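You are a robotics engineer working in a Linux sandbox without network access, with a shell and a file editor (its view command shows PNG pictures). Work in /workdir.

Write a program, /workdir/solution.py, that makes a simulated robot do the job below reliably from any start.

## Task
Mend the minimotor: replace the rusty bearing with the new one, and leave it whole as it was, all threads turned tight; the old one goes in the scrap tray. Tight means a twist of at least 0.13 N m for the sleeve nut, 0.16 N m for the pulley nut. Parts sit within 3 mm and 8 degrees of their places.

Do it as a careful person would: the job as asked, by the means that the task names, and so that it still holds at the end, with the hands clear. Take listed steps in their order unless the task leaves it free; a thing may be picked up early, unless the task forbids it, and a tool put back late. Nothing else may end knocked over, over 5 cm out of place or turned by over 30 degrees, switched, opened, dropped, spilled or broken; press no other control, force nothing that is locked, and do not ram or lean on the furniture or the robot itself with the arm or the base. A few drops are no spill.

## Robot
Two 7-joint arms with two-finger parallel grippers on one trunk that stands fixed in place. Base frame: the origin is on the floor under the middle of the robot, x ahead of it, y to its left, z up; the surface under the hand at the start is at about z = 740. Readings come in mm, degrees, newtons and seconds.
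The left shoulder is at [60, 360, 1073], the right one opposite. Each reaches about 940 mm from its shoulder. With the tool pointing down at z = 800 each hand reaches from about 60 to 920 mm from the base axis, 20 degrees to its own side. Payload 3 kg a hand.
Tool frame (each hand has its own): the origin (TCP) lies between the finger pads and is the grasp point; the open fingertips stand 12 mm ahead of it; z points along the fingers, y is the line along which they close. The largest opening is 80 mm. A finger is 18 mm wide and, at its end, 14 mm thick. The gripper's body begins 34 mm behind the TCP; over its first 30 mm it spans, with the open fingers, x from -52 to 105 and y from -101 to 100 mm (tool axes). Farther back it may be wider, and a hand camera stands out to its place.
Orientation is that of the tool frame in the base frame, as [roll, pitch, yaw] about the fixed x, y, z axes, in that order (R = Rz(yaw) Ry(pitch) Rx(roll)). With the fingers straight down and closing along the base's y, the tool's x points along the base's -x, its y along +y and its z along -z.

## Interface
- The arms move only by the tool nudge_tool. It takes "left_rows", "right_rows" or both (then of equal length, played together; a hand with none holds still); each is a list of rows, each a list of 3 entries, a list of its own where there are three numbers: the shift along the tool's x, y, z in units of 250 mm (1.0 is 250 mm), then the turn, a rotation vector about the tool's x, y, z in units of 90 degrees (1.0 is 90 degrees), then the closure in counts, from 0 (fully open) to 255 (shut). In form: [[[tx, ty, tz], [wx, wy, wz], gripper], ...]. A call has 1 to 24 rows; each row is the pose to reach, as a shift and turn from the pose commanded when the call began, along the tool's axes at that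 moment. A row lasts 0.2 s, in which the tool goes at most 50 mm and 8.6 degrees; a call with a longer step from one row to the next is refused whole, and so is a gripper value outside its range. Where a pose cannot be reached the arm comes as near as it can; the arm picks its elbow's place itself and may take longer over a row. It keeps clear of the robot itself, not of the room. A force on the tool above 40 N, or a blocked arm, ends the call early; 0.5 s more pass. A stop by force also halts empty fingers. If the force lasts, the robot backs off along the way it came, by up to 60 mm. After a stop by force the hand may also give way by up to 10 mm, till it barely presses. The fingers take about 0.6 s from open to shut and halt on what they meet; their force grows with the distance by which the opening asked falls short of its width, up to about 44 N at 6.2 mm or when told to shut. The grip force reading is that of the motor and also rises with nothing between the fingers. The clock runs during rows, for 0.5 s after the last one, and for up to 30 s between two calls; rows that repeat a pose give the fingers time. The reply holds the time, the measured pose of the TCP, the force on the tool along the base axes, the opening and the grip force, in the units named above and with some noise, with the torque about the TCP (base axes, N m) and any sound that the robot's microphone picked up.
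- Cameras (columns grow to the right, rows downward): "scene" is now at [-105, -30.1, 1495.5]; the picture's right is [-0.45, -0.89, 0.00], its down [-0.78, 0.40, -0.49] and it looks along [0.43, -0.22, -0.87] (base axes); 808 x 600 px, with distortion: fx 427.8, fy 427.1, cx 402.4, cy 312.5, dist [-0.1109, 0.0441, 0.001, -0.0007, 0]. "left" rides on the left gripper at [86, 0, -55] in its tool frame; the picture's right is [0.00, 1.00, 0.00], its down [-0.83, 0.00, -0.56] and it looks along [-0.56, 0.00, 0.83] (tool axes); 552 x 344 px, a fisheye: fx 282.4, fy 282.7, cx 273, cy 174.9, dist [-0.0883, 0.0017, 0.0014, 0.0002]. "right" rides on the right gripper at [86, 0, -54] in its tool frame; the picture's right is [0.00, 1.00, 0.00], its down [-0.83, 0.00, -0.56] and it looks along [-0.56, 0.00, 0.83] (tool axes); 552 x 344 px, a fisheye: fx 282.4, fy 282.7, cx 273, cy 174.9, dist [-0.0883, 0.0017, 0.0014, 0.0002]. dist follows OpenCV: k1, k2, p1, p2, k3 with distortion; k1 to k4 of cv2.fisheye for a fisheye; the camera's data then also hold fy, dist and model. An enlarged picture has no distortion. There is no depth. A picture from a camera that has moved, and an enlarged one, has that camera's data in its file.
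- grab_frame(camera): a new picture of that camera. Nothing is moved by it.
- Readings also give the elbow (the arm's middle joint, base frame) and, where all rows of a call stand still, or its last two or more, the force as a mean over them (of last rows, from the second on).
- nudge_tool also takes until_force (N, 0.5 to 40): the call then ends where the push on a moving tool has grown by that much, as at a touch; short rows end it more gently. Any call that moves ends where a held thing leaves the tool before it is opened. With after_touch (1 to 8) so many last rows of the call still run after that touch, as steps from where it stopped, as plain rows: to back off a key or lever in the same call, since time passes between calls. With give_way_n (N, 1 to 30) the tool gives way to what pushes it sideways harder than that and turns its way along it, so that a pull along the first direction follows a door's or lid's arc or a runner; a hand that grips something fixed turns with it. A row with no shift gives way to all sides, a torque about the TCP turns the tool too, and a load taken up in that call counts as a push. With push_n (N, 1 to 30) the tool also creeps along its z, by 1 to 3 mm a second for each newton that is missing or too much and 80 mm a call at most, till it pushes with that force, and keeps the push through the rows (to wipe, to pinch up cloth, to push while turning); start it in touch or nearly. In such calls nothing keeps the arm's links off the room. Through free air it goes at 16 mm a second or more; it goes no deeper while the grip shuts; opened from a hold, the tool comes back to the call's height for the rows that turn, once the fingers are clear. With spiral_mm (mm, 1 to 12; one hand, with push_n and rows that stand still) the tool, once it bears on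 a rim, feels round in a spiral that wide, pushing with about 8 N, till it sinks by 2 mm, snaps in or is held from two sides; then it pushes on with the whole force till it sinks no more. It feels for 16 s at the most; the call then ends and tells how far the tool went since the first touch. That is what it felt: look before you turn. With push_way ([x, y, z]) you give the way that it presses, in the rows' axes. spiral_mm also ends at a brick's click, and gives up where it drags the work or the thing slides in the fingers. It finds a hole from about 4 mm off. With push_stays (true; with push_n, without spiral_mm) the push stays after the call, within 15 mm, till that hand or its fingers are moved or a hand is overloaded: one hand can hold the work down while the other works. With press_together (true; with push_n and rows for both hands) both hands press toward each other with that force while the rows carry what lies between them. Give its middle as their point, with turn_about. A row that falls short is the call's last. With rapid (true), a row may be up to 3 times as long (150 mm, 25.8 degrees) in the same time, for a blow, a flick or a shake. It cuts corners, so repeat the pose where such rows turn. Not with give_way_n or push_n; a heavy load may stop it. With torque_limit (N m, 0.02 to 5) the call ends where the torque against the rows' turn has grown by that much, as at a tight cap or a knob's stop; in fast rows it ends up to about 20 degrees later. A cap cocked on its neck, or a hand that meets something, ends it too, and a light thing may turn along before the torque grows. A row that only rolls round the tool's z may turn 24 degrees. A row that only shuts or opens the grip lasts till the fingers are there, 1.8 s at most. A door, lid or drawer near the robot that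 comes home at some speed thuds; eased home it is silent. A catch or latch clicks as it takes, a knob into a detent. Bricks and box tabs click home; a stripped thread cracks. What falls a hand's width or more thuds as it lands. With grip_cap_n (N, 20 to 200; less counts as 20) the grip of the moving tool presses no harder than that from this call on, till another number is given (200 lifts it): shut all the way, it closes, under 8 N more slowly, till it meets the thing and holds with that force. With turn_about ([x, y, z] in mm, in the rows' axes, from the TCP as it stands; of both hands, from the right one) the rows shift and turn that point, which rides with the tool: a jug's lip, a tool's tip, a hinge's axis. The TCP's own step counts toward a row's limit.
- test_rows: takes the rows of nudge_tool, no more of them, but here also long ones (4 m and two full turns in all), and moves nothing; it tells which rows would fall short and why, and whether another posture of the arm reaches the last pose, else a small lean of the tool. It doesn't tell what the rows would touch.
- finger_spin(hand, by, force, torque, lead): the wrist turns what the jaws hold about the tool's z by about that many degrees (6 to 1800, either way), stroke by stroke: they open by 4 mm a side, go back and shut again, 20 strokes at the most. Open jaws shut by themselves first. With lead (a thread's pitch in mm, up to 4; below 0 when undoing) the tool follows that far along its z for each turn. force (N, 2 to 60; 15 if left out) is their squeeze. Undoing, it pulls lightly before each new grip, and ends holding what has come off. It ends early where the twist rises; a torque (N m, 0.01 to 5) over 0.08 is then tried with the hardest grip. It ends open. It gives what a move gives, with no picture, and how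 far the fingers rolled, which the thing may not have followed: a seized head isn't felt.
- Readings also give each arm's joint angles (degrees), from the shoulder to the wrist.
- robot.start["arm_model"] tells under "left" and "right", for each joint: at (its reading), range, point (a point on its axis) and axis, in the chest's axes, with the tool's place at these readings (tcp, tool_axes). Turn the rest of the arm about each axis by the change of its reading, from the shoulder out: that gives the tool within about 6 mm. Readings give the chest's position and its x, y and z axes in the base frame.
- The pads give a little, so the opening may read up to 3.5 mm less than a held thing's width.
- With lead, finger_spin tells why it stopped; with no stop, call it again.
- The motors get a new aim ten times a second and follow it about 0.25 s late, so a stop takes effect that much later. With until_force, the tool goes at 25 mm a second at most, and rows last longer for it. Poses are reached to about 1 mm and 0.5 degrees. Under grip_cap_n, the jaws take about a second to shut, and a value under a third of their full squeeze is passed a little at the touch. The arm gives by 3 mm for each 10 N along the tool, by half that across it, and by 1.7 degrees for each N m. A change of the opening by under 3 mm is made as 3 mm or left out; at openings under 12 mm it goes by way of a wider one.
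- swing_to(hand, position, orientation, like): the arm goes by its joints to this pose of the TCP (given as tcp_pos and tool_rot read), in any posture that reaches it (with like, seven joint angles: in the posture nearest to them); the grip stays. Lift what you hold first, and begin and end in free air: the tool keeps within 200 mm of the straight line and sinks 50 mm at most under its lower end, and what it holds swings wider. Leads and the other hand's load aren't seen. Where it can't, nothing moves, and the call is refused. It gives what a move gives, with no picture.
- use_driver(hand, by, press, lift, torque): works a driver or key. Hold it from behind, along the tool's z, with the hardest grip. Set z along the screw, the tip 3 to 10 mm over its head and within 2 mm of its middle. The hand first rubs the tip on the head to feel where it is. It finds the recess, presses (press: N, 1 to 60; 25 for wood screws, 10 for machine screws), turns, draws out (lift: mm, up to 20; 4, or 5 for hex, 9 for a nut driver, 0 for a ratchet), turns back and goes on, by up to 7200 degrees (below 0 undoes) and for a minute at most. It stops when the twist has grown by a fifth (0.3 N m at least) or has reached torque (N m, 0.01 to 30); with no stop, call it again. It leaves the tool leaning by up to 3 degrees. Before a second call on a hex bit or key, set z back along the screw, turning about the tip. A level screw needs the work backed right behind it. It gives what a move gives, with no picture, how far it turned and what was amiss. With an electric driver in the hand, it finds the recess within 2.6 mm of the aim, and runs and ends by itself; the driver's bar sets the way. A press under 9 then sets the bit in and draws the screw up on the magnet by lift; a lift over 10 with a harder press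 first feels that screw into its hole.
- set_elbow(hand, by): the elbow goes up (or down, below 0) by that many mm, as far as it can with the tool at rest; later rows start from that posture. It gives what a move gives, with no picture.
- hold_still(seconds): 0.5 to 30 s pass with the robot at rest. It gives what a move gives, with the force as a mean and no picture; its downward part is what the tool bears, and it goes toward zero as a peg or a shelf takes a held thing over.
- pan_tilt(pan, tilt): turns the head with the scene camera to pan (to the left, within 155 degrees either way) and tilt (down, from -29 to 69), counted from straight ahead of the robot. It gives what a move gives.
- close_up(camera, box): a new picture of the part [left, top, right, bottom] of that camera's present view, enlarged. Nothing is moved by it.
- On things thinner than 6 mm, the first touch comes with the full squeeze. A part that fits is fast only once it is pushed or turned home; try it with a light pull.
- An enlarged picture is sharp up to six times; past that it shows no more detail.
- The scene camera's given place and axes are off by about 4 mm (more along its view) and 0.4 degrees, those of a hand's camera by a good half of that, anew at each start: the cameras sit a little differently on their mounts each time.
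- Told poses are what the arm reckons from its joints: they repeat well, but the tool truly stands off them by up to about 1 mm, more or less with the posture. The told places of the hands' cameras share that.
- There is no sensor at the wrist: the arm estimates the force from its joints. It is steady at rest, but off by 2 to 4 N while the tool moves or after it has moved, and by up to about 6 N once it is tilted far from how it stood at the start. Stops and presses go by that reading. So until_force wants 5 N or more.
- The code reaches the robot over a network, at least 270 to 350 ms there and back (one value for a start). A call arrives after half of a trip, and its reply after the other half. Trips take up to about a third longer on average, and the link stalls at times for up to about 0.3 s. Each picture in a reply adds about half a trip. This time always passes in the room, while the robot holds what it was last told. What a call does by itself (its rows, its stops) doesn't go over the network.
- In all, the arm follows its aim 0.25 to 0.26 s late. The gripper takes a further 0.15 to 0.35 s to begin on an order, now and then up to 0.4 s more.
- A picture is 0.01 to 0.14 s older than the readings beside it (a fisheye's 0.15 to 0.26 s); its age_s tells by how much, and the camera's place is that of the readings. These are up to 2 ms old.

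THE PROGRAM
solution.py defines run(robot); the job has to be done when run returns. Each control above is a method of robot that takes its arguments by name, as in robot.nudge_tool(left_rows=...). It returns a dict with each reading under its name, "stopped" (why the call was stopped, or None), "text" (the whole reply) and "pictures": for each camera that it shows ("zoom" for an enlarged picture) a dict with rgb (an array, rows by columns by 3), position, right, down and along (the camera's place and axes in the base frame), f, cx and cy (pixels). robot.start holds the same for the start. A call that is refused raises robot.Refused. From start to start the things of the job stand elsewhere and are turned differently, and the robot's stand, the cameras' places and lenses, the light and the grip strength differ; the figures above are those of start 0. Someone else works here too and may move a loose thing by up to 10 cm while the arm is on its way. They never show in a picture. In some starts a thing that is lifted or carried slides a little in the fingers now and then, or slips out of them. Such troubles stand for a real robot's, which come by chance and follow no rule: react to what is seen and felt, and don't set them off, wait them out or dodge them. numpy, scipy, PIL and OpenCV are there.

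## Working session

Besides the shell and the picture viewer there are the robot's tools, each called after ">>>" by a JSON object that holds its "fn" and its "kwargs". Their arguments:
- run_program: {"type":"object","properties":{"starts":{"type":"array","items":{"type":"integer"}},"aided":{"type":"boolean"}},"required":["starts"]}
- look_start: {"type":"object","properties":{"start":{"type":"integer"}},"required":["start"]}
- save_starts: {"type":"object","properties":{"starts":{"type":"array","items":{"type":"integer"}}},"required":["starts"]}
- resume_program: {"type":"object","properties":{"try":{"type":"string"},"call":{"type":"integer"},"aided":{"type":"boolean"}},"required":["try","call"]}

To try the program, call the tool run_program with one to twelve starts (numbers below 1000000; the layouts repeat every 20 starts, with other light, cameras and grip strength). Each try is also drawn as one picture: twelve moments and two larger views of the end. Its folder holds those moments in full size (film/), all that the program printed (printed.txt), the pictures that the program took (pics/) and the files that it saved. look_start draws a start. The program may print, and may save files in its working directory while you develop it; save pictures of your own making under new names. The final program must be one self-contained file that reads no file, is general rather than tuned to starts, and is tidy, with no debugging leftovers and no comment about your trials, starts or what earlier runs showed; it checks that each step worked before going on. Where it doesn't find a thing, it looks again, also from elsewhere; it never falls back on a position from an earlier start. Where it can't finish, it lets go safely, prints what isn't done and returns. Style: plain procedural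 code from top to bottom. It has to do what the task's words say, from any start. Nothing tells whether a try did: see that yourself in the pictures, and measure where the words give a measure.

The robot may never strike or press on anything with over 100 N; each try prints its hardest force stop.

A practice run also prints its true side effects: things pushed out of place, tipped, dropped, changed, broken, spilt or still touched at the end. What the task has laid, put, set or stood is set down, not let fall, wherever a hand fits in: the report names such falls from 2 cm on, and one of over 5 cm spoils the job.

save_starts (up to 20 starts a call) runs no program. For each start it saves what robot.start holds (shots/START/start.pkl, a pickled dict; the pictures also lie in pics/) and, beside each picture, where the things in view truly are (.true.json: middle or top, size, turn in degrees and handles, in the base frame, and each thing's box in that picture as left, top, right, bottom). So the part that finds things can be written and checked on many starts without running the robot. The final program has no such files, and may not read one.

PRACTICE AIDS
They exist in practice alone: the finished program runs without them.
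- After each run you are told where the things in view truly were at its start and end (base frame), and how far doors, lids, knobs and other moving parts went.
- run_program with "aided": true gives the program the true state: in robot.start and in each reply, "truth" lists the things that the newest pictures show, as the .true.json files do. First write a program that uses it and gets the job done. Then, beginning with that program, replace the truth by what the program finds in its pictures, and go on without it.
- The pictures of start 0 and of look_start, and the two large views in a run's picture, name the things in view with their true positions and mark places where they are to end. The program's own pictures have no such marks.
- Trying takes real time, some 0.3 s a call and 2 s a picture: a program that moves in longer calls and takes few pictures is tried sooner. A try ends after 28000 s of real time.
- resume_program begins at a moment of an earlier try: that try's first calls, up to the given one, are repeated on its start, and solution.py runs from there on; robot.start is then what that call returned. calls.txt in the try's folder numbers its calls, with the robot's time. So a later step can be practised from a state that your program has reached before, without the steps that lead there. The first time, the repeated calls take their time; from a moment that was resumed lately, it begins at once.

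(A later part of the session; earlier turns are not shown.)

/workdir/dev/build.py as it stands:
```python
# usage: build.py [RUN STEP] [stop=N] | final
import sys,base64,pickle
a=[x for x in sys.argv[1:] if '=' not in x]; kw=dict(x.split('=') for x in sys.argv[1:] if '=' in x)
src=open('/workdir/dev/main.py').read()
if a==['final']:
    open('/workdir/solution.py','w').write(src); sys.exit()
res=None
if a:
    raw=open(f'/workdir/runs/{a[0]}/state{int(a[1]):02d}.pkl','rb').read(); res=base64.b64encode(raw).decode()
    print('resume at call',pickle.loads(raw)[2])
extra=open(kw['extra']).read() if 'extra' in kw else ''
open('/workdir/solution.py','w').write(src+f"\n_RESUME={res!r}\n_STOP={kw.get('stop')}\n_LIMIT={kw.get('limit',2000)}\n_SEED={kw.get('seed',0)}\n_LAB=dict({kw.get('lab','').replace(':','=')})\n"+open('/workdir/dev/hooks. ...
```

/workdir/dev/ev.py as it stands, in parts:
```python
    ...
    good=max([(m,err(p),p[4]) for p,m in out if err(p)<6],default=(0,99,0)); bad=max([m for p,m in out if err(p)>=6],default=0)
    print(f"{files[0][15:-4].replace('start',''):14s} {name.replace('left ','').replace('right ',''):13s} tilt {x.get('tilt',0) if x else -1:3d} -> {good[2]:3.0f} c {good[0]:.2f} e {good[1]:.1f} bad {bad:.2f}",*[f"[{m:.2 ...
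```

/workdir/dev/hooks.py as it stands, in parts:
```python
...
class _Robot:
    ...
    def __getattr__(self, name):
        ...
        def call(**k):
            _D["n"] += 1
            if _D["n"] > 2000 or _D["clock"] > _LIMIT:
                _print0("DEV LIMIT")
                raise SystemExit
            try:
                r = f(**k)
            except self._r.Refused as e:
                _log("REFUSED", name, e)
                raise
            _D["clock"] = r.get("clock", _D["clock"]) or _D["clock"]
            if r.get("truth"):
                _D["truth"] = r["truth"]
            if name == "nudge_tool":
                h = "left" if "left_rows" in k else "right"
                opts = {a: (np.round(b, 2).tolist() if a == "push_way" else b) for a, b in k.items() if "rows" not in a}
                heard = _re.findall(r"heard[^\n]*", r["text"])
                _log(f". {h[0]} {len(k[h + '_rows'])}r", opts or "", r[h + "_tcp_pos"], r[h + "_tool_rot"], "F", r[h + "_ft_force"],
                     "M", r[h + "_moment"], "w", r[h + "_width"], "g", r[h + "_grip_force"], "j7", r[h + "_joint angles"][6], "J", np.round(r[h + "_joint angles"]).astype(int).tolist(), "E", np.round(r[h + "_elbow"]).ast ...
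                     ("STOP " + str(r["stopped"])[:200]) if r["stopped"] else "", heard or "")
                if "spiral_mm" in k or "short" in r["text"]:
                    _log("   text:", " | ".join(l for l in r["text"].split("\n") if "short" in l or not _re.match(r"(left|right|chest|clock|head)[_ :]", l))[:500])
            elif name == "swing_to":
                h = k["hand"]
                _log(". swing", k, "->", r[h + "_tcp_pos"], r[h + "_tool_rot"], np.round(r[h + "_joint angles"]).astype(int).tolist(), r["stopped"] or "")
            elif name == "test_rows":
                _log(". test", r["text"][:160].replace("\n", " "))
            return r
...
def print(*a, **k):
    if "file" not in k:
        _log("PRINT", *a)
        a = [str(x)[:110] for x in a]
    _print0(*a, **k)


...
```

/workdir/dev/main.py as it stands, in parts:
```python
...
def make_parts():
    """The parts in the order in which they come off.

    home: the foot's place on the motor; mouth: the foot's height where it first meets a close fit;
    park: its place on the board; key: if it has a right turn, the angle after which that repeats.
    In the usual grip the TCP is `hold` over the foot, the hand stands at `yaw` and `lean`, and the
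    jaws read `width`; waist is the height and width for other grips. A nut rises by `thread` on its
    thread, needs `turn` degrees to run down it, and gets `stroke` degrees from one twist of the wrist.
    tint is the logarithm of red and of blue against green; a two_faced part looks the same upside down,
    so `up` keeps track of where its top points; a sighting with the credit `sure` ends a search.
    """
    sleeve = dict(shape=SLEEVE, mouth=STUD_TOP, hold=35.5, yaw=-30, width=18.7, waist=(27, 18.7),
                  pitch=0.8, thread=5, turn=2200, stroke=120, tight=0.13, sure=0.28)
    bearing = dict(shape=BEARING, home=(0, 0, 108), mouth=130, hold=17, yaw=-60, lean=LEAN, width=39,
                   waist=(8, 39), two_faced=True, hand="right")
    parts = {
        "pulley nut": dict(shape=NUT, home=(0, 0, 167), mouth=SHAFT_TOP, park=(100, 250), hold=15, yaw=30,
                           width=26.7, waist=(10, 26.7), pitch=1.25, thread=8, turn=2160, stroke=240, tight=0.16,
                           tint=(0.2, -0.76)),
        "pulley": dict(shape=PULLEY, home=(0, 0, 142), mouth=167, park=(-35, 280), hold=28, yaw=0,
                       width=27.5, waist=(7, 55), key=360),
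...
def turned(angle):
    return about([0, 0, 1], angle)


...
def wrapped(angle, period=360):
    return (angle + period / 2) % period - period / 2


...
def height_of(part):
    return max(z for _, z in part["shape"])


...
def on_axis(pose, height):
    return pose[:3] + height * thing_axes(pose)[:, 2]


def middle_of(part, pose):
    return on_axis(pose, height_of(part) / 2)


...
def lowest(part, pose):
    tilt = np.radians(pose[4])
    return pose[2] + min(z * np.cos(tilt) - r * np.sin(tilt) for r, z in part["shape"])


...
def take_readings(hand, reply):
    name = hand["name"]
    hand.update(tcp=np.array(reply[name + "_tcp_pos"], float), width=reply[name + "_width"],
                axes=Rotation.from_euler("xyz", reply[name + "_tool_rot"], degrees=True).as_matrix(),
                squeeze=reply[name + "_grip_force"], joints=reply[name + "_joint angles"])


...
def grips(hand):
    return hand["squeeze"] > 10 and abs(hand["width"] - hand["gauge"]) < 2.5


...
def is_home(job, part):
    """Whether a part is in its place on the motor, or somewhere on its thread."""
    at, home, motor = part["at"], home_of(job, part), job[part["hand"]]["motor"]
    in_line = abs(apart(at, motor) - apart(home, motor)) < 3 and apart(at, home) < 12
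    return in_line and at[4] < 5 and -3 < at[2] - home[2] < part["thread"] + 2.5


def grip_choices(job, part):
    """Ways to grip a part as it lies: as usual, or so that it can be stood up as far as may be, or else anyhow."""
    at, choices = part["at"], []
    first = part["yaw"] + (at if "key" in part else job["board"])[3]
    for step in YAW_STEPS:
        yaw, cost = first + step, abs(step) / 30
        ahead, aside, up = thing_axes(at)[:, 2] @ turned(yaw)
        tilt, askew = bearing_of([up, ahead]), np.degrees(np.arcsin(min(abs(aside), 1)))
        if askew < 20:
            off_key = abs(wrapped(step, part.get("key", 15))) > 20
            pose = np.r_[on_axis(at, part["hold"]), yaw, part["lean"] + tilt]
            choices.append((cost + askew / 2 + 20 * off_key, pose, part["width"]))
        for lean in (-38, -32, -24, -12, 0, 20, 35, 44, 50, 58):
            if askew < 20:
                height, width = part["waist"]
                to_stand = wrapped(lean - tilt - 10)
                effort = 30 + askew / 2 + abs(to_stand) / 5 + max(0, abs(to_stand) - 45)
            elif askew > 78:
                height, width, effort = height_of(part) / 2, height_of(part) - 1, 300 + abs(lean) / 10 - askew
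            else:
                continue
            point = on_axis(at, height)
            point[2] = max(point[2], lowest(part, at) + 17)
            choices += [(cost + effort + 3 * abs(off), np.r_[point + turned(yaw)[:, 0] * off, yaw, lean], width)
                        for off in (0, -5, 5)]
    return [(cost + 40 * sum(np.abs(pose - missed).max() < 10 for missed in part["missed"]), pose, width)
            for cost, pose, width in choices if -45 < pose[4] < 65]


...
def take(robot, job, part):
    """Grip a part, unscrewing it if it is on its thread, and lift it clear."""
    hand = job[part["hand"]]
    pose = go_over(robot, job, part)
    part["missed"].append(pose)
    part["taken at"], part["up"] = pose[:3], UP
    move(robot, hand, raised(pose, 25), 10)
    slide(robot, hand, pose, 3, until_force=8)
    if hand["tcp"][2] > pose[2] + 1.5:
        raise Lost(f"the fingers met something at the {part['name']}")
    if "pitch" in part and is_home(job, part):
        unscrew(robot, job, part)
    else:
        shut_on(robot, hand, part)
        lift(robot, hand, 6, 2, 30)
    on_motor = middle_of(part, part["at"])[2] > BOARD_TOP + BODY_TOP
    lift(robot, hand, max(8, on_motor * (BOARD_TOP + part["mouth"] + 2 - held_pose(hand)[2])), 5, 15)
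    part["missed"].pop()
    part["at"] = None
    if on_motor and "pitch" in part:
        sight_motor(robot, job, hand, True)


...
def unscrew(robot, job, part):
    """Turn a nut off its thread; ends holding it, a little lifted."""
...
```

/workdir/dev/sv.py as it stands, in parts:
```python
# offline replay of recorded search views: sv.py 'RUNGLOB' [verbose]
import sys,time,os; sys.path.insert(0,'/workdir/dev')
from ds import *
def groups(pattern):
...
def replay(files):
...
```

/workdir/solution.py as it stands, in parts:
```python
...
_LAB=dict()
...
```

```bash
cd /workdir/dev; cat sv.py | head -60; cat > /tmp/rp.py <<'EOF'
import sys; sys.path.insert(0,'/workdir/dev')
from sv import *
run=sys.argv[1]
for files in groups(run)[int(sys.argv[2]):int(sys.argv[3])]:
    ds,job,part,out,asked=replay(files)
    print(files[0][-8:],part['name'],[f"{m:.2f} t{p[4]:.0f} {(M.middle_of(part,p)-job['board'][:3]).round()}" for p,m in out])
EOF
python3 /tmp/rp.py 034_start40 0 4
```

```text
# offline replay of recorded search views: sv.py 'RUNGLOB' [verbose]
import sys,time,os; sys.path.insert(0,'/workdir/dev')
from ds import *
def groups(pattern):
    for run in sorted(glob.glob(f'/workdir/runs/{pattern}')):
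        cur=None
        if not os.path.exists(run+'/log.txt'): continue
        for l in open(run+'/log.txt'):
            m=re.search(r'view (m\d+) slant (\d+)',l)
            if not m: continue
            if m[2]=='0':
                if cur: yield cur
                cur=[f'{run}/{m[1]}.pkl']
            elif cur: cur.append(f'{run}/{m[1]}.pkl')
        if cur: yield cur
def job_of(d):
    parts=M.make_parts()
    for n,a in d['ats'].items(): parts[n]['at']=a
    return dict(parts=parts,board=d['board'],tray=d['tray'])
def truths(ds):
    key=ds[0]['part'].replace('left ','').replace('right ','')
    return [np.array(x['centre']) for d in ds for x in (d['truth'] or []) if 'centre' in x and x['name'].endswith(key)]
def replay(files):
    ds=[load(f) for f in files]; job=job_of(ds[0]); part=job['parts'][ds[0]['part']]; asked=[]
    def view(robot,job,part,point,slant,radius):
        if not slant: return ds[0]['picture']
        near=[d for d in ds[1:] if np.linalg.norm((d['point'][:3]-point[:3])[:2])<15]
        asked.append((point,bool(near)))
        return min(near,key=lambda d:np.linalg.norm(d['point'][:3]-point[:3]))['picture'] if near else None
    M.view_from_above=view
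    return ds,job,part,list(M.sightings(None,job,part,ds[0]['point'])),asked
if __name__=='__main__':
    for files in groups(sys.argv[1]):
        if len(sys.argv)>2 and not re.search(sys.argv[2],load(files[0])['part']): continue
        t=time.time(); ds,job,part,out,asked=replay(files); T=truths(ds)
        err=lambda p:min([np.linalg.norm(c-p) for c in T],default=99)
        inview=min([np.linalg.norm(c[:2]-ds[0]['point'][:2]) for c in T],default=999)
        print(files[0][14:-4],part['name'],f'in {inview:.0f} z{ds[0]["point"][2]-757:.0f}',' | '.join(f'{"T" if err(M.middle_of(part,p))<3 else "f"} {m:.2f} e{err(M.middle_of(part,p)):.1f} t{p[4]:.0f}' for p,m in out),
              'unseen',[f'{err(p):.0f}' for p,ok in asked if not ok],f'{time.time()-t:.1f}s',flush=True)Traceback (most recent call last):
  File "/tmp/rp.py", line 4, in <module>
    for files in groups(run)[int(sys.argv[2]):int(sys.argv[3])]:
                 ~~~~~~~~~~~^^^^^^^^^^^^^^^^^^^^^^^^^^^^^^^^^^^
TypeError: 'generator' object is not subscriptable
```

```bash
cd /workdir/dev; sed -i 's/groups(run)\[/list(groups(run))[/' /tmp/rp.py; python3 /tmp/rp.py 034_start40 0 4
```

```text
m031.pkl left sleeve nut ['0.04 t98 [ -2. -36. 164.]', '0.07 t0 [ -69. -111.  127.]', '0.28 t180 [-16.  32. 128.]', '0.00 t0 [  1.   0. 120.]']
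m036.pkl left sleeve nut ['0.00 t0 [ -0.   1. 115.]', '0.00 t0 [  0. -45. 129.]', '0.33 t180 [-16.  33. 128.]']
m040.pkl left sleeve nut ['0.09 t0 [-58. -90. 157.]', '0.08 t0 [-14. 126. 175.]', '0.07 t0 [-17.  16. 184.]', '0.09 t0 [ 25. -13. 150.]']
m045.pkl left sleeve nut []
```

```bash
cd /workdir; python3 - <<'EOF'
p='/workdir/dev/main.py'; s=open(p).read()
def rep(a,b,n=1):
    global s
    assert s.count(a)==n,(a,s.count(a))
    s=s.replace(a,b)
rep('''    jaws read `width`; waist is the height and width for other grips. A nut rises by `thread` on its
    thread, needs `turn` degrees to run down it, and gets `stroke` degrees from one twist of the wrist.
''','''    jaws read `width`; waist is the height and width for other grips, stem the same for a toppled part.
    A nut rises by `thread` on its thread, needs `turn` degrees to run down it, and gets `stroke` degrees
    from one twist of the wrist.
''')
rep('''width=18.7, waist=(27, 18.7),
''','''width=18.7, waist=(27, 18.7), stem=(4, 10.7),
''')
rep('''        for lean in (-38, -32, -24, -12, 0, 20, 35, 44, 50, 58):
            if askew < 20:
                height, width = part["waist"]
                to_stand = wrapped(lean - tilt - 10)
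                effort = 30 + askew / 2 + abs(to_stand) / 5 + max(0, abs(to_stand) - 45)
            elif askew > 78:
                height, width, effort = height_of(part) / 2, height_of(part) - 1, 300 + abs(lean) / 10 - askew
            else:
                continue
            point = on_axis(at, height)
            point[2] = max(point[2], lowest(part, at) + 17)
            choices += [(cost + effort + 3 * abs(off), np.r_[point + turned(yaw)[:, 0] * off, yaw, lean], width)
                        for off in (0, -5, 5)]
''','''        for lean in (-38, -32, -24, -12, 0, 20, 35, 44, 50, 58):
            grasps = []
            if askew < 20:
                to_stand = abs(wrapped(lean - tilt - 10))
                effort = 30 + askew / 2 + to_stand / 5 + max(0, to_stand - 45)
                grasps.append((effort, *part["waist"]))
                if "stem" in part and at[4] > 45:
                    grasps.append((effort + (30 if at[4] < 135 else -5), *part["stem"]))
            elif askew > 78:
                grasps.append((300 + abs(lean) / 10 - askew, height_of(part) / 2, height_of(part) - 1))
            for effort, height, width in grasps:
                point = on_axis(at, height)
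                point[2] = max(point[2], lowest(part, at) + 17)
                choices += [(cost + effort + 3 * abs(off), np.r_[point + turned(yaw)[:, 0] * off, yaw, lean], width)
                            for off in (0, -5, 5)]
''')
open(p,'w').write(s)
EOF
cat > dev/x_mid.py <<'EOF'

# ---- resume in the middle of a step: the hands are read anew and one part is lost
_planm = plan


def plan(robot, job):
    steps = _planm(robot, job)
    for name in ("left", "right"):
        hand = job[name]
        take_readings(hand, robot.start)
        hand.update(aim=(hand["tcp"], hand["axes"]), opening=hand["width"], holds=None)
    list(job["parts"].values())[_LAB["lost"]]["at"] = None
    return steps
EOF
grep -n "" runs/034_start40/calls.txt | sed -n 144,150p | cut -c1-120; python3 dev/build.py 034_start40 4 stop=5 extra=dev/x_mid.py lab=lost:3 limit=900; awk 'length>120' dev/main.py
```

```text
144:144 346.6 s test_rows
145:145 348.1 s nudge_tool
146:146 349.8 s nudge_tool
147:147 351.7 s nudge_tool
148:148 352.1 s test_rows
149:149 354.2 s nudge_tool
150:150 355.9 s nudge_tool
resume at call 118
```

>>> {"fn": "resume_program", "kwargs": {"try": "034_start40", "call": 147, "aided": true}}

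```text
start 40: the program ran to its end; ended at 502 s after 95 calls; force stops 0; side effects: none; picture: runs/035_start40/film.png
truly, at the start (base frame, mm): end shield middle [455.0, -5.0, 871.0], turned -90.0 degrees; drive pulley middle [455.0, -5.0, 911.0], turned -90.0 degrees; new bearing middle [338.0, -190.0, 763.0], turned 171.0 degrees; sleeve nut middle [455.0, 40.0, 885.0], turned -90.0 degrees; sleeve nut middle [455.0, -50.0, 885.0], turned -90.0 degrees; pulley nut middle [455.0, -5.0, 931.0], turned -90.0 degrees; rebuild scrap top [450.0, -260.0, 761.0], turned -90.0 degrees; minimotor body middle [467.0, -5.0, 846.0], turned -90.0 degrees
truly, at the end (base frame, mm): end shield middle [455.0, -5.0, 871.0], turned -90.0 degrees; shaft collar middle [481.0, 235.0, 763.0], turned -90.0 degrees; drive pulley middle [420.0, 274.0, 769.0], turned -90.0 degrees; new bearing middle [338.0, -190.0, 763.0], turned 171.0 degrees; sleeve nut middle [425.0, 200.0, 773.0], turned -119.0 degrees; sleeve nut middle [455.0, -50.0, 885.0], turned -90.0 degrees; pulley nut middle [555.0, 245.0, 764.0], turned 156.0 degrees; rebuild scrap top [450.0, -260.0, 761.0], turned -90.0 degrees; minimotor body middle [467.0, -5.0, 846.0], turned -90.0 degrees; bearing kit board middle [445.0, -5.0, 763.0], turned -90.0 degrees; crumpled work shirt middle [679.0, 482.0, 786.0], its own corners (two of the hem, then the upper outer ends) [[636.0, 383.0, 742.0], [655.0, 415.0, 741.0], [719.0, 385.0, 771.0], [705.0, 386.0, 744.0]], the middle of its top edge [700.0, 540.0, 819.0], 13% lying open; scrap tray middle [450.0, -260.0, 768.0], turned -90.0 degrees; shop towel middle [696.0, -533.0, 756.0], its own corners [[722.0, -554.0, 741.0], [756.0, -466.0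, 772.0], [716.0, -425.0, 741.0], [597.0, -639.0, 741.0]], 27% lying open
calls 213 clock 500.9
```

```bash
cd /workdir; python3 dev/story.py 035_start40 0 400 | cut -c1-900; python3 dev/lg.py 035_start40 0 400 0 | grep -v "test \|view m" | cut -c1-170
```

```text
118 0.0 ===== 4 take off the left sleeve nut
125 361.0 SIGHTING s002 left sleeve nut credit 0.05 pose [466.38 -49.61 915.82 -14.69 101.42 153.78] middle [452.31 -42.68 912.65]
128 365.0 SIGHTING s003 left sleeve nut credit 0.08 pose [386.68 -112.87 901.59 -121.85 145.91 -120.92] middle [382.07 -120.57 888.34]
131 371.0 SIGHTING s004 left sleeve nut credit 0.34 pose [438.09 27.03 900.33 -95.42 180. -47.71] middle [438.09 27.03 884.33]
136 379.4 m005 sight met 0.48 pose [437.87 27.12 900.35 -111.22 180. -55.61] off [-0.23 0.09 0.03 -15.79 -0. -7.9]
142 389.3 m006 sight_motor met 0.68 pose [453.73 -3.65 757.02 -0.17 0. -134.14] off [-0.71 1.58 -0.01 -0.17 0. -134.14]
153 403.2 m007 measure_grip met 0.41 pose [455.05 157.25 789.73 -59.6 98.22 -164.38] off [1.17 -1.27 -0.72 0.49 -1.78 0.42]
153 403.2 m008 measure_grip met 0.41 pose [454.58 159.34 790.19 -59.28 99.69 -164.11] off [0.69 0.82 -0.26 0.81 -0.31 0.69]
166 424.0 SIGHTING s010 left sleeve nut credit 0.45 pose [457.23 161.99 763.17 -164.67 79.01 -164.29] middle [442.11 157.73 766.23]
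171 434.6 m011 sight met 0.45 pose [455.52 161.59 762.99 -164.67 79.01 -164.29] off [-1.71 -0.4 -0.18 0. 0. 0.]
184 455.9 m012 measure_grip met 0.79 pose [439.4 154.29 770.62 -165.18 1.11 -155.15] off [0.22 0.41 -2.67 0. 0.89 -331.67]
191 465.3 m013 sight met 0.59 pose [440.21 154.68 756.93 -165.23 0. -163.44] off [0.25 0.24 -0.07 0. 0. -163.44]
196 473.5 m014 sight met 0.67 pose [439.83 154.15 757.04 -165.23 0. 160.] off [-0.39 -0.52 0.04 -0. 0. 160.]
207 491.8 m015 measure_grip met 0.79 pose [424.5 199.26 773.37 -165.33 0.35 96.74] off [-0.47 -0.74 -0.04 -0. 0.25 -53.16]
210 497.7 . l 12r {uf: 6} [425.2 200.3 791.9] [-179.7 -0.5 149.9] F [-0.2 -0.8 0.7] M [0.04] w 19.0 g 36.8 STOP r12 touch
213 500.9 m016 sight met 0.62 pose [424.81 199.72 757.02 -165.33 0. 178.51] off [0.09 0.18 0.02 0. 0. 178.51]
213 500.9 dev stop
213 500.9 ENDTraceback (most recent call last):
  File "/workdir/dev/story.py", line 15, in <module>
    if float(m[2])>0.2: out.append(f'{m[1]} {m[2]} @{rel(m[4])} t{float(m[3].split()[4]):.0f}/{float(m[3].split()[5]):.0f}')
                                                     ~~~^^^^^^
  File "/workdir/dev/story.py", line 11, in rel
    v=[float(x) for x in t.split()]; return ','.join(f'{x-(B[i] if i<3 else 0):.0f}' for i,x in enumerate(v))
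                                            ~~~~~~~~^^^^^^^^^^^^^^^^^^^^^^^^^^^^^^^^^^^^^^^^^^^^^^^^^^^^^^^^^
  File "/workdir/dev/story.py", line 11, in <genexpr>
    v=[float(x) for x in t.split()]; return ','.join(f'{x-(B[i] if i<3 else 0):.0f}' for i,x in enumerate(v))
                                                           ~^^^
TypeError: 'NoneType' object is not subscriptable
```

```bash
cd /workdir; python3 - <<'EOF'
p='/workdir/dev/main.py'; s=open(p).read()
def rep(a,b,n=1):
    global s
    assert s.count(a)==n,(a,s.count(a))
    s=s.replace(a,b)
rep('''    if "pitch" in part and is_home(job, part):
        unscrew(robot, job, part)
''','''    on_thread = "pitch" in part and is_home(job, part)
    if on_thread:
        unscrew(robot, job, part)
''')
rep('''    if on_motor and "pitch" in part:
''','''    if on_thread:
''')
open(p,'w').write(s)
p='/workdir/dev/hooks.py'; s=open(p).read()
s=s.replace('_D["n"] > 2000','_D["n"] > 3500')
open(p,'w').write(s)
EOF
python3 dev/build.py extra=dev/x_drop.py lab=nut:0.8,pulley:0.7,collar:0.6,sleeve:0.9,bearing:0.9,shield:0.4,pocket:0.05,flip:0.25 seed=3 limit=2600; cat dev/fails.py
```

```text
import sys,re,glob
out=[]
for run in sorted(glob.glob(f'/workdir/runs/{sys.argv[1]}')):
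    last=None
    for l in open(run+'/log.txt'):
        m=re.search(r'SIGHTING (s\d+) (.*?) credit ([\d.]+) pose \[(.*?)\]',l)
        if m and float(m[3])>0.2: last=m
        if 'OUTCOME FAIL' in l and last:
            f=sorted(glob.glob(f'{run}/{last[1]}_*.jpg'))[-1]; out.append(f)
            print(run[14:],re.sub(r'\s+',' ',l)[:130],'|',last[1],last[3],re.sub(r'\s+',' ',last[4]),file=sys.stderr)
print(' '.join(out))
```

>>> {"fn": "run_program", "kwargs": {"starts": [100,101,102,103,105,106,107,109,110,113], "aided": true}}

```text
start 100: the program ran to its end; ended at 2002 s after 1189 calls; force stops 0; side effects: rebuild top was dropped, not set down; rebuild bearing was dropped, not set down; rebuild pulley was dropped, not set down; picture: runs/036_start100/film.png
truly, at the start (base frame, mm): end shield middle [455.0, -5.0, 871.0], turned -90.0 degrees; drive pulley middle [455.0, -5.0, 911.0], turned -90.0 degrees; new bearing middle [338.0, -190.0, 763.0], turned 171.0 degrees; sleeve nut middle [455.0, 40.0, 885.0], turned -90.0 degrees; sleeve nut middle [455.0, -50.0, 885.0], turned -90.0 degrees; pulley nut middle [455.0, -5.0, 931.0], turned -90.0 degrees; rebuild scrap top [450.0, -260.0, 761.0], turned -90.0 degrees; minimotor leaflet middle [742.0, -201.0, 873.0], turned -96.0 degrees
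truly, at the end (base frame, mm): end shield middle [454.0, -6.0, 871.0], turned -90.0 degrees; shaft collar middle [454.0, -6.0, 893.0], turned -88.0 degrees; drive pulley middle [454.0, -6.0, 911.0], turned -90.0 degrees; new bearing middle [454.0, -6.0, 871.0], turned -174.0 degrees; sleeve nut middle [454.0, 39.0, 885.0], turned 1.0 degrees; sleeve nut middle [454.0, -51.0, 885.0], turned 2.0 degrees; pulley nut middle [454.0, -6.0, 931.0], turned 154.0 degrees; rusty bearing middle [447.0, -260.0, 767.0], turned -120.0 degrees; rebuild scrap top [450.0, -260.0, 761.0], turned -90.0 degrees; crumpled work shirt middle [679.0, 482.0, 786.0], its own corners (two of the hem, then the upper outer ends) [[636.0, 383.0, 742.0], [655.0, 415.0, 741.0], [719.0, 385.0, 771.0], [705.0, 386.0, 744.0]], the middle of its top edge [700.0, 540.0, 819.0], 13% lying open; scrap tray middle [450.0, -260.0, 768.0], turned -90.0 degrees
calls 1189 clock 2001.8

start 101: the program ran to its end; ended at 1733 s after 921 calls; force stops 0; side effects: rebuild top was dropped, not set down; rebuild pulley was dropped, not set down; rebuild bearing was dropped, not set down; picture: runs/036_start101/film.png
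truly, at the start (base frame, mm): end shield middle [505.0, 45.0, 871.0], turned -90.0 degrees; drive pulley middle [505.0, 45.0, 911.0], turned -90.0 degrees; new bearing middle [430.0, -131.0, 763.0], turned 150.0 degrees; sleeve nut middle [505.0, 90.0, 885.0], turned -90.0 degrees; sleeve nut middle [505.0, 0.0, 885.0], turned -90.0 degrees; pulley nut middle [505.0, 45.0, 931.0], turned -90.0 degrees; rebuild scrap top [538.0, -117.0, 761.0], turned -175.0 degrees
truly, at the end (base frame, mm): end shield middle [506.0, 46.0, 871.0], turned -90.0 degrees; shaft collar middle [506.0, 45.0, 893.0], turned -90.0 degrees; drive pulley middle [609.0, 109.0, 769.0], turned 32.0 degrees; new bearing middle [506.0, 45.0, 871.0], turned -72.0 degrees; sleeve nut middle [506.0, 90.0, 885.0], turned 7.0 degrees; sleeve nut middle [506.0, 0.0, 885.0], turned -112.0 degrees; pulley nut middle [606.0, 295.0, 764.0], turned 148.0 degrees; rusty bearing middle [540.0, -116.0, 767.0], turned -30.0 degrees; rebuild scrap top [538.0, -117.0, 761.0], turned -175.0 degrees; crumpled work shirt middle [729.0, 532.0, 786.0], its own corners (two of the hem, then the upper outer ends) [[686.0, 433.0, 742.0], [705.0, 465.0, 741.0], [769.0, 435.0, 771.0], [755.0, 436.0, 744.0]], the middle of its top edge [750.0, 590.0, 819.0], 13% lying open
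FAIL pulley there is no room for the hand at the pulley
Stopped: there is no room for the hand at the pulley. Not done: put back the pulley, put b
calls 921 clock 1732.7

start 102: the program ran to its end; ended at 1928 s after 1250 calls; force stops 0; side effects: rebuild worn was dropped, not set down; picture: runs/036_start102/film.png
truly, at the start (base frame, mm): end shield middle [505.0, -5.0, 871.0], turned -90.0 degrees; drive pulley middle [505.0, -5.0, 911.0], turned -90.0 degrees; new bearing middle [416.0, -241.0, 763.0], turned 54.0 degrees; sleeve nut middle [505.0, 40.0, 885.0], turned -90.0 degrees; sleeve nut middle [505.0, -50.0, 885.0], turned -90.0 degrees; pulley nut middle [505.0, -5.0, 931.0], turned -90.0 degrees; rebuild scrap top [526.0, -187.0, 761.0], turned -178.0 degrees; minimotor leaflet middle [765.0, -208.0, 873.0], turned -91.0 degrees
truly, at the end (base frame, mm): end shield middle [506.0, -5.0, 871.0], turned -90.0 degrees; shaft collar middle [530.0, 236.0, 763.0], turned -90.0 degrees; drive pulley middle [470.0, 275.0, 769.0], turned -90.0 degrees; new bearing middle [506.0, -5.0, 871.0], turned -95.0 degrees; sleeve nut middle [488.0, 181.0, 766.0], turned 70.0 degrees; sleeve nut middle [506.0, -50.0, 885.0], turned -67.0 degrees; pulley nut middle [606.0, 245.0, 764.0], turned 150.0 degrees; rusty bearing middle [524.0, -186.0, 767.0], turned -51.0 degrees; rebuild scrap top [526.0, -187.0, 761.0], turned -178.0 degrees; crumpled work shirt middle [729.0, 482.0, 786.0], its own corners (two of the hem, then the upper outer ends) [[686.0, 383.0, 742.0], [705.0, 415.0, 741.0], [769.0, 385.0, 771.0], [755.0, 386.0, 744.0]], the middle of its top edge [750.0, 540.0, 819.0], 13% lying open
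FAIL left sleeve nut the hand doesn't get at the left sleeve nut
Stopped: the hand doesn't get at the left sleeve nut. Not done: put back the left sleeve n
calls 1250 clock 1927.8

start 103: the program ran to its end; ended at 2059 s after 1248 calls; force stops 0; side effects: rebuild top was dropped, not set down; rebuild bearing was dropped, not set down; rebuild worn was dropped, not set down; rebuild pulley was dropped, not set down; pressed on wall panel lamp with the arm or base; picture: runs/036_start103/film.png
truly, at the start (base frame, mm): end shield middle [455.0, 95.0, 871.0], turned -90.0 degrees; drive pulley middle [455.0, 95.0, 911.0], turned -90.0 degrees; new bearing middle [331.0, -99.0, 763.0], turned 125.0 degrees; sleeve nut middle [455.0, 140.0, 885.0], turned -90.0 degrees; sleeve nut middle [455.0, 50.0, 885.0], turned -90.0 degrees; pulley nut middle [455.0, 95.0, 931.0], turned -90.0 degrees; rebuild scrap top [448.0, -103.0, 761.0], turned -1.0 degrees; minimotor body middle [467.0, 95.0, 846.0], turned -90.0 degrees; minimotor leaflet middle [749.0, -2.0, 873.0], turned -82.0 degrees; bearing kit board middle [445.0, 95.0, 763.0], turned -90.0 degrees
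truly, at the end (base frame, mm): end shield middle [456.0, 95.0, 871.0], turned -89.0 degrees; shaft collar middle [456.0, 95.0, 893.0], turned -86.0 degrees; drive pulley middle [456.0, 95.0, 911.0], turned -90.0 degrees; new bearing middle [456.0, 95.0, 871.0], turned -94.0 degrees; sleeve nut middle [456.0, 140.0, 885.0], turned 125.0 degrees; sleeve nut middle [456.0, 50.0, 885.0], turned 11.0 degrees; pulley nut middle [456.0, 95.0, 931.0], turned 153.0 degrees; rusty bearing middle [448.0, -105.0, 767.0], turned -41.0 degrees; rebuild scrap top [448.0, -103.0, 761.0], turned -1.0 degrees; crumpled work shirt middle [678.0, 582.0, 786.0], its own corners (two of the hem, then the upper outer ends) [[636.0, 484.0, 742.0], [654.0, 515.0, 741.0], [718.0, 485.0, 771.0], [704.0, 486.0, 744.0]], the middle of its top edge [700.0, 640.0, 819.0], 13% lying open
calls 1248 clock 2058.9

start 105: the program ran to its end; ended at 2047 s after 1271 calls; force stops 0; side effects: rebuild worn was dropped, not set down; picture: runs/036_start105/film.png
truly, at the start (base frame, mm): end shield middle [555.0, 95.0, 871.0], turned -90.0 degrees; drive pulley middle [555.0, 95.0, 911.0], turned -90.0 degrees; new bearing middle [444.0, -114.0, 763.0], turned -145.0 degrees; sleeve nut middle [555.0, 140.0, 885.0], turned -90.0 degrees; sleeve nut middle [555.0, 50.0, 885.0], turned -90.0 degrees; pulley nut middle [555.0, 95.0, 931.0], turned -90.0 degrees; rebuild scrap top [563.0, -103.0, 761.0], turned -179.0 degrees; minimotor body middle [567.0, 95.0, 846.0], turned -90.0 degrees; scrap tray middle [563.0, -103.0, 768.0], turned -179.0 degrees
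truly, at the end (base frame, mm): end shield middle [555.0, 96.0, 871.0], turned -90.0 degrees; shaft collar middle [580.0, 336.0, 763.0], turned -96.0 degrees; drive pulley middle [520.0, 375.0, 769.0], turned -90.0 degrees; new bearing middle [555.0, 96.0, 871.0], turned -123.0 degrees; sleeve nut middle [568.0, 167.0, 766.0], turned -6.0 degrees; sleeve nut middle [555.0, 51.0, 885.0], turned 5.0 degrees; pulley nut middle [655.0, 345.0, 764.0], turned 154.0 degrees; rusty bearing middle [562.0, -105.0, 767.0], turned -15.0 degrees; rebuild scrap top [563.0, -103.0, 761.0], turned -179.0 degrees
FAIL left sleeve nut there is no room for the hand at the left sleeve nut
Stopped: there is no room for the hand at the left sleeve nut. Not done: put back the left
calls 1271 clock 2047.3

start 106: the program ran to its end; ended at 818 s after 445 calls; force stops 0; side effects: none; picture: runs/036_start106/film.png
truly, at the start (base frame, mm): end shield middle [555.0, 145.0, 871.0], turned -90.0 degrees; drive pulley middle [555.0, 145.0, 911.0], turned -90.0 degrees; new bearing middle [564.0, 16.0, 763.0], turned -102.0 degrees; sleeve nut middle [555.0, 190.0, 885.0], turned -90.0 degrees; sleeve nut middle [555.0, 100.0, 885.0], turned -90.0 degrees; pulley nut middle [555.0, 145.0, 931.0], turned -90.0 degrees; rebuild scrap top [444.0, -21.0, 761.0], turned -33.0 degrees; minimotor body middle [567.0, 145.0, 846.0], turned -90.0 degrees
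truly, at the end (base frame, mm): end shield middle [609.0, 295.0, 773.0], turned -90.0 degrees; shaft collar middle [580.0, 386.0, 763.0], turned -90.0 degrees; drive pulley middle [520.0, 425.0, 769.0], turned -90.0 degrees; new bearing middle [564.0, 16.0, 763.0], turned -102.0 degrees; sleeve nut middle [525.0, 351.0, 773.0], turned 57.0 degrees; sleeve nut middle [520.0, 290.0, 773.0], turned -29.0 degrees; pulley nut middle [655.0, 395.0, 764.0], turned 157.0 degrees; rusty bearing middle [555.0, 144.0, 871.0], turned -89.0 degrees; rebuild scrap top [444.0, -21.0, 761.0], turned -33.0 degrees
FAIL end shield there is no free place for the end shield
Stopped: there is no free place for the end shield. Not done: take off the end shield, loo
calls 445 clock 817.6

start 107: the program ran to its end; ended at 2033 s after 1104 calls; force stops 0; side effects: rebuild worn was dropped, not set down; picture: runs/036_start107/film.png
truly, at the start (base frame, mm): end shield middle [455.0, 145.0, 871.0], turned -90.0 degrees; drive pulley middle [455.0, 145.0, 911.0], turned -90.0 degrees; new bearing middle [430.0, -5.0, 763.0], turned 45.0 degrees; sleeve nut middle [455.0, 190.0, 885.0], turned -90.0 degrees; sleeve nut middle [455.0, 100.0, 885.0], turned -90.0 degrees; pulley nut middle [455.0, 145.0, 931.0], turned -90.0 degrees; rebuild scrap top [450.0, -110.0, 761.0], turned -90.0 degrees; minimotor leaflet middle [743.0, 28.0, 873.0], turned -97.0 degrees; scrap tray middle [450.0, -110.0, 768.0], turned -90.0 degrees
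truly, at the end (base frame, mm): end shield middle [454.0, 144.0, 871.0], turned -89.0 degrees; drive pulley middle [455.0, 144.0, 911.0], turned -89.0 degrees; new bearing middle [455.0, 144.0, 871.0], turned 31.0 degrees; sleeve nut middle [454.0, 189.0, 885.0], turned -32.0 degrees; sleeve nut middle [455.0, 99.0, 885.0], turned -63.0 degrees; pulley nut middle [455.0, 144.0, 931.0], turned 155.0 degrees; rusty bearing middle [449.0, -110.0, 767.0], turned -106.0 degrees; rebuild scrap top [450.0, -111.0, 761.0], turned -90.0 degrees; crumpled work shirt middle [679.0, 632.0, 786.0], its own corners (two of the hem, then the upper outer ends) [[636.0, 533.0, 742.0], [655.0, 565.0, 741.0], [719.0, 535.0, 771.0], [705.0, 536.0, 744.0]], the middle of its top edge [700.0, 690.0, 819.0], 13% lying open; scrap tray middle [450.0, -111.0, 768.0], turned -90.0 degrees
calls 1104 clock 2032.8

start 109: the program ran to its end; ended at 1592 s after 825 calls; force stops 0; side effects: rebuild pulley was dropped, not set down; rebuild worn was dropped, not set down; rebuild top was dropped, not set down; picture: runs/036_start109/film.png
truly, at the start (base frame, mm): end shield middle [505.0, 195.0, 871.0], turned -90.0 degrees; drive pulley middle [505.0, 195.0, 911.0], turned -90.0 degrees; new bearing middle [411.0, 71.0, 763.0], turned 95.0 degrees; sleeve nut middle [505.0, 240.0, 885.0], turned -90.0 degrees; sleeve nut middle [505.0, 150.0, 885.0], turned -90.0 degrees; pulley nut middle [505.0, 195.0, 931.0], turned -90.0 degrees; rebuild scrap top [500.0, -60.0, 761.0], turned -90.0 degrees; minimotor body middle [517.0, 195.0, 846.0], turned -90.0 degrees; minimotor leaflet middle [785.0, 30.0, 873.0], turned -84.0 degrees; scrap tray middle [500.0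, -60.0, 768.0], turned -90.0 degrees; bearing kit board middle [495.0, 195.0, 763.0], turned -90.0 degrees
truly, at the end (base frame, mm): end shield middle [505.0, 194.0, 871.0], turned -90.0 degrees; drive pulley middle [505.0, 194.0, 911.0], turned -90.0 degrees; new bearing middle [505.0, 194.0, 871.0], turned 94.0 degrees; sleeve nut middle [505.0, 239.0, 885.0], turned 22.0 degrees; sleeve nut middle [505.0, 149.0, 885.0], turned 126.0 degrees; pulley nut middle [505.0, 194.0, 931.0], turned -87.0 degrees; rusty bearing middle [501.0, -56.0, 767.0], turned 3.0 degrees; rebuild scrap top [500.0, -60.0, 761.0], turned -90.0 degrees; scrap tray middle [500.0, -60.0, 768.0], turned -90.0 degrees; crumpled work shirt middle [728.0, 682.0, 786.0], its own corners (two of the hem, then the upper outer ends) [[686.0, 584.0, 742.0], [704.0, 615.0, 741.0], [768.0, 585.0, 771.0], [754.0, 586.0, 744.0]], the middle of its top edge [750.0, 740.0, 819.0], 13% lying open
calls 825 clock 1592.0

start 110: the program ran to its end; ended at 1800 s after 957 calls; force stops 0; side effects: none; picture: runs/036_start110/film.png
truly, at the start (base frame, mm): end shield middle [455.0, 195.0, 871.0], turned -90.0 degrees; drive pulley middle [455.0, 195.0, 911.0], turned -90.0 degrees; new bearing middle [473.0, 41.0, 763.0], turned 45.0 degrees; sleeve nut middle [455.0, 240.0, 885.0], turned -90.0 degrees; sleeve nut middle [455.0, 150.0, 885.0], turned -90.0 degrees; pulley nut middle [455.0, 195.0, 931.0], turned -90.0 degrees; rebuild scrap top [450.0, -60.0, 761.0], turned -90.0 degrees; minimotor leaflet middle [763.0, 97.0, 873.0], turned -101.0 degrees; scrap tray middle [450.0, -60.0, 768.0], turned -90.0 degrees; minimotor body middle [467.0, 195.0, 846.0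], turned -90.0 degrees; crumpled work shirt middle [679.0, 682.0, 786.0], its own corners (two of the hem, then the upper outer ends) [[636.0, 583.0, 742.0], [655.0, 615.0, 741.0], [719.0, 585.0, 771.0], [705.0, 586.0, 744.0]], the middle of its top edge [700.0, 740.0, 819.0], 13% lying open
truly, at the end (base frame, mm): end shield middle [456.0, 196.0, 871.0], turned -91.0 degrees; drive pulley middle [456.0, 196.0, 911.0], turned -91.0 degrees; sleeve nut middle [456.0, 241.0, 885.0], turned -114.0 degrees; sleeve nut middle [455.0, 151.0, 885.0], turned 3.0 degrees; pulley nut middle [456.0, 196.0, 931.0], turned -89.0 degrees; rusty bearing middle [450.0, -58.0, 767.0], turned 123.0 degrees; rebuild scrap top [451.0, -60.0, 761.0], turned -90.0 degrees; crumpled work shirt middle [679.0, 682.0, 786.0], its own corners (two of the hem, then the upper outer ends) [[636.0, 583.0, 742.0], [655.0, 615.0, 741.0], [719.0, 585.0, 771.0], [705.0, 586.0, 744.0]], the middle of its top edge [700.0, 740.0, 819.0], 13% lying open; scrap tray middle [451.0, -60.0, 768.0], turned -90.0 degrees
calls 957 clock 1799.4

start 113: the program ran to its end; ended at 2168 s after 1214 calls; force stops 0; side effects: rebuild worn was dropped, not set down; rebuild pulley was dropped, not set down; rebuild bearing was dropped, not set down; rebuild top was dropped, not set down; picture: runs/036_start113/film.png
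truly, at the start (base frame, mm): end shield middle [455.0, 195.0, 871.0], turned -90.0 degrees; drive pulley middle [455.0, 195.0, 911.0], turned -90.0 degrees; new bearing middle [528.0, 94.0, 763.0], turned -155.0 degrees; sleeve nut middle [455.0, 240.0, 885.0], turned -90.0 degrees; sleeve nut middle [455.0, 150.0, 885.0], turned -90.0 degrees; pulley nut middle [455.0, 195.0, 931.0], turned -90.0 degrees; rebuild scrap top [450.0, -60.0, 761.0], turned -90.0 degrees; minimotor leaflet middle [751.0, 8.0, 873.0], turned -97.0 degrees; minimotor body middle [467.0, 195.0, 846.0], turned -90.0 degrees; scrap tray middle [450.0, -60.0, 768.0], turned -90.0 degrees
truly, at the end (base frame, mm): end shield middle [456.0, 195.0, 871.0], turned -90.0 degrees; shaft collar middle [456.0, 195.0, 893.0], turned -82.0 degrees; drive pulley middle [456.0, 195.0, 911.0], turned -90.0 degrees; sleeve nut middle [456.0, 240.0, 885.0], turned 94.0 degrees; sleeve nut middle [456.0, 150.0, 885.0], turned 94.0 degrees; pulley nut middle [456.0, 195.0, 931.0], turned 135.0 degrees; rusty bearing middle [450.0, -58.0, 767.0], turned 54.0 degrees; rebuild scrap top [451.0, -60.0, 761.0], turned -90.0 degrees; crumpled work shirt middle [679.0, 682.0, 786.0], its own corners (two of the hem, then the upper outer ends) [[636.0, 583.0, 742.0], [655.0, 615.0, 741.0], [719.0, 585.0, 771.0], [705.0, 586.0, 744.0]], the middle of its top edge [700.0, 740.0, 819.0], 13% lying open; scrap tray middle [451.0, -60.0, 768.0], turned -90.0 degrees
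calls 1214 clock 2167.5
```

```bash
cd /workdir && python3 dev/fails.py '036*' 2>&1 | cut -c1-260 | head -120
```

```text
036_start101  919 1719.7 OUTCOME FAIL pulley from call 893 there is no room for the hand at the pulley  | s169 0.59  609.4 108.97 781.09 -132.24 178.95 31.48
036_start102 1246 1917.0 OUTCOME FAIL left sleeve nut from call 961 the hand doesn't get at the left sleeve nut  | s183 0.48 474.61 185.15 760.89 -16.94 79. -16.82
036_start105 1268 2034.3 OUTCOME FAIL left sleeve nut from call 771 there is no room for the hand at the left sleeve nut  | s133 0.56  575.61 164.08 757. -119.8 0. 0. 
036_start106  440 808.0 OUTCOME FAIL end shield from call 421 there is no free place for the end shield  | s063 0.52  600. 271.12 766.75 -149.69 90.43 29.59
/workdir/runs/036_start101/s169_169.jpg /workdir/runs/036_start102/s183_183.jpg /workdir/runs/036_start105/s133_133.jpg /workdir/runs/036_start106/s063_063.jpg
```

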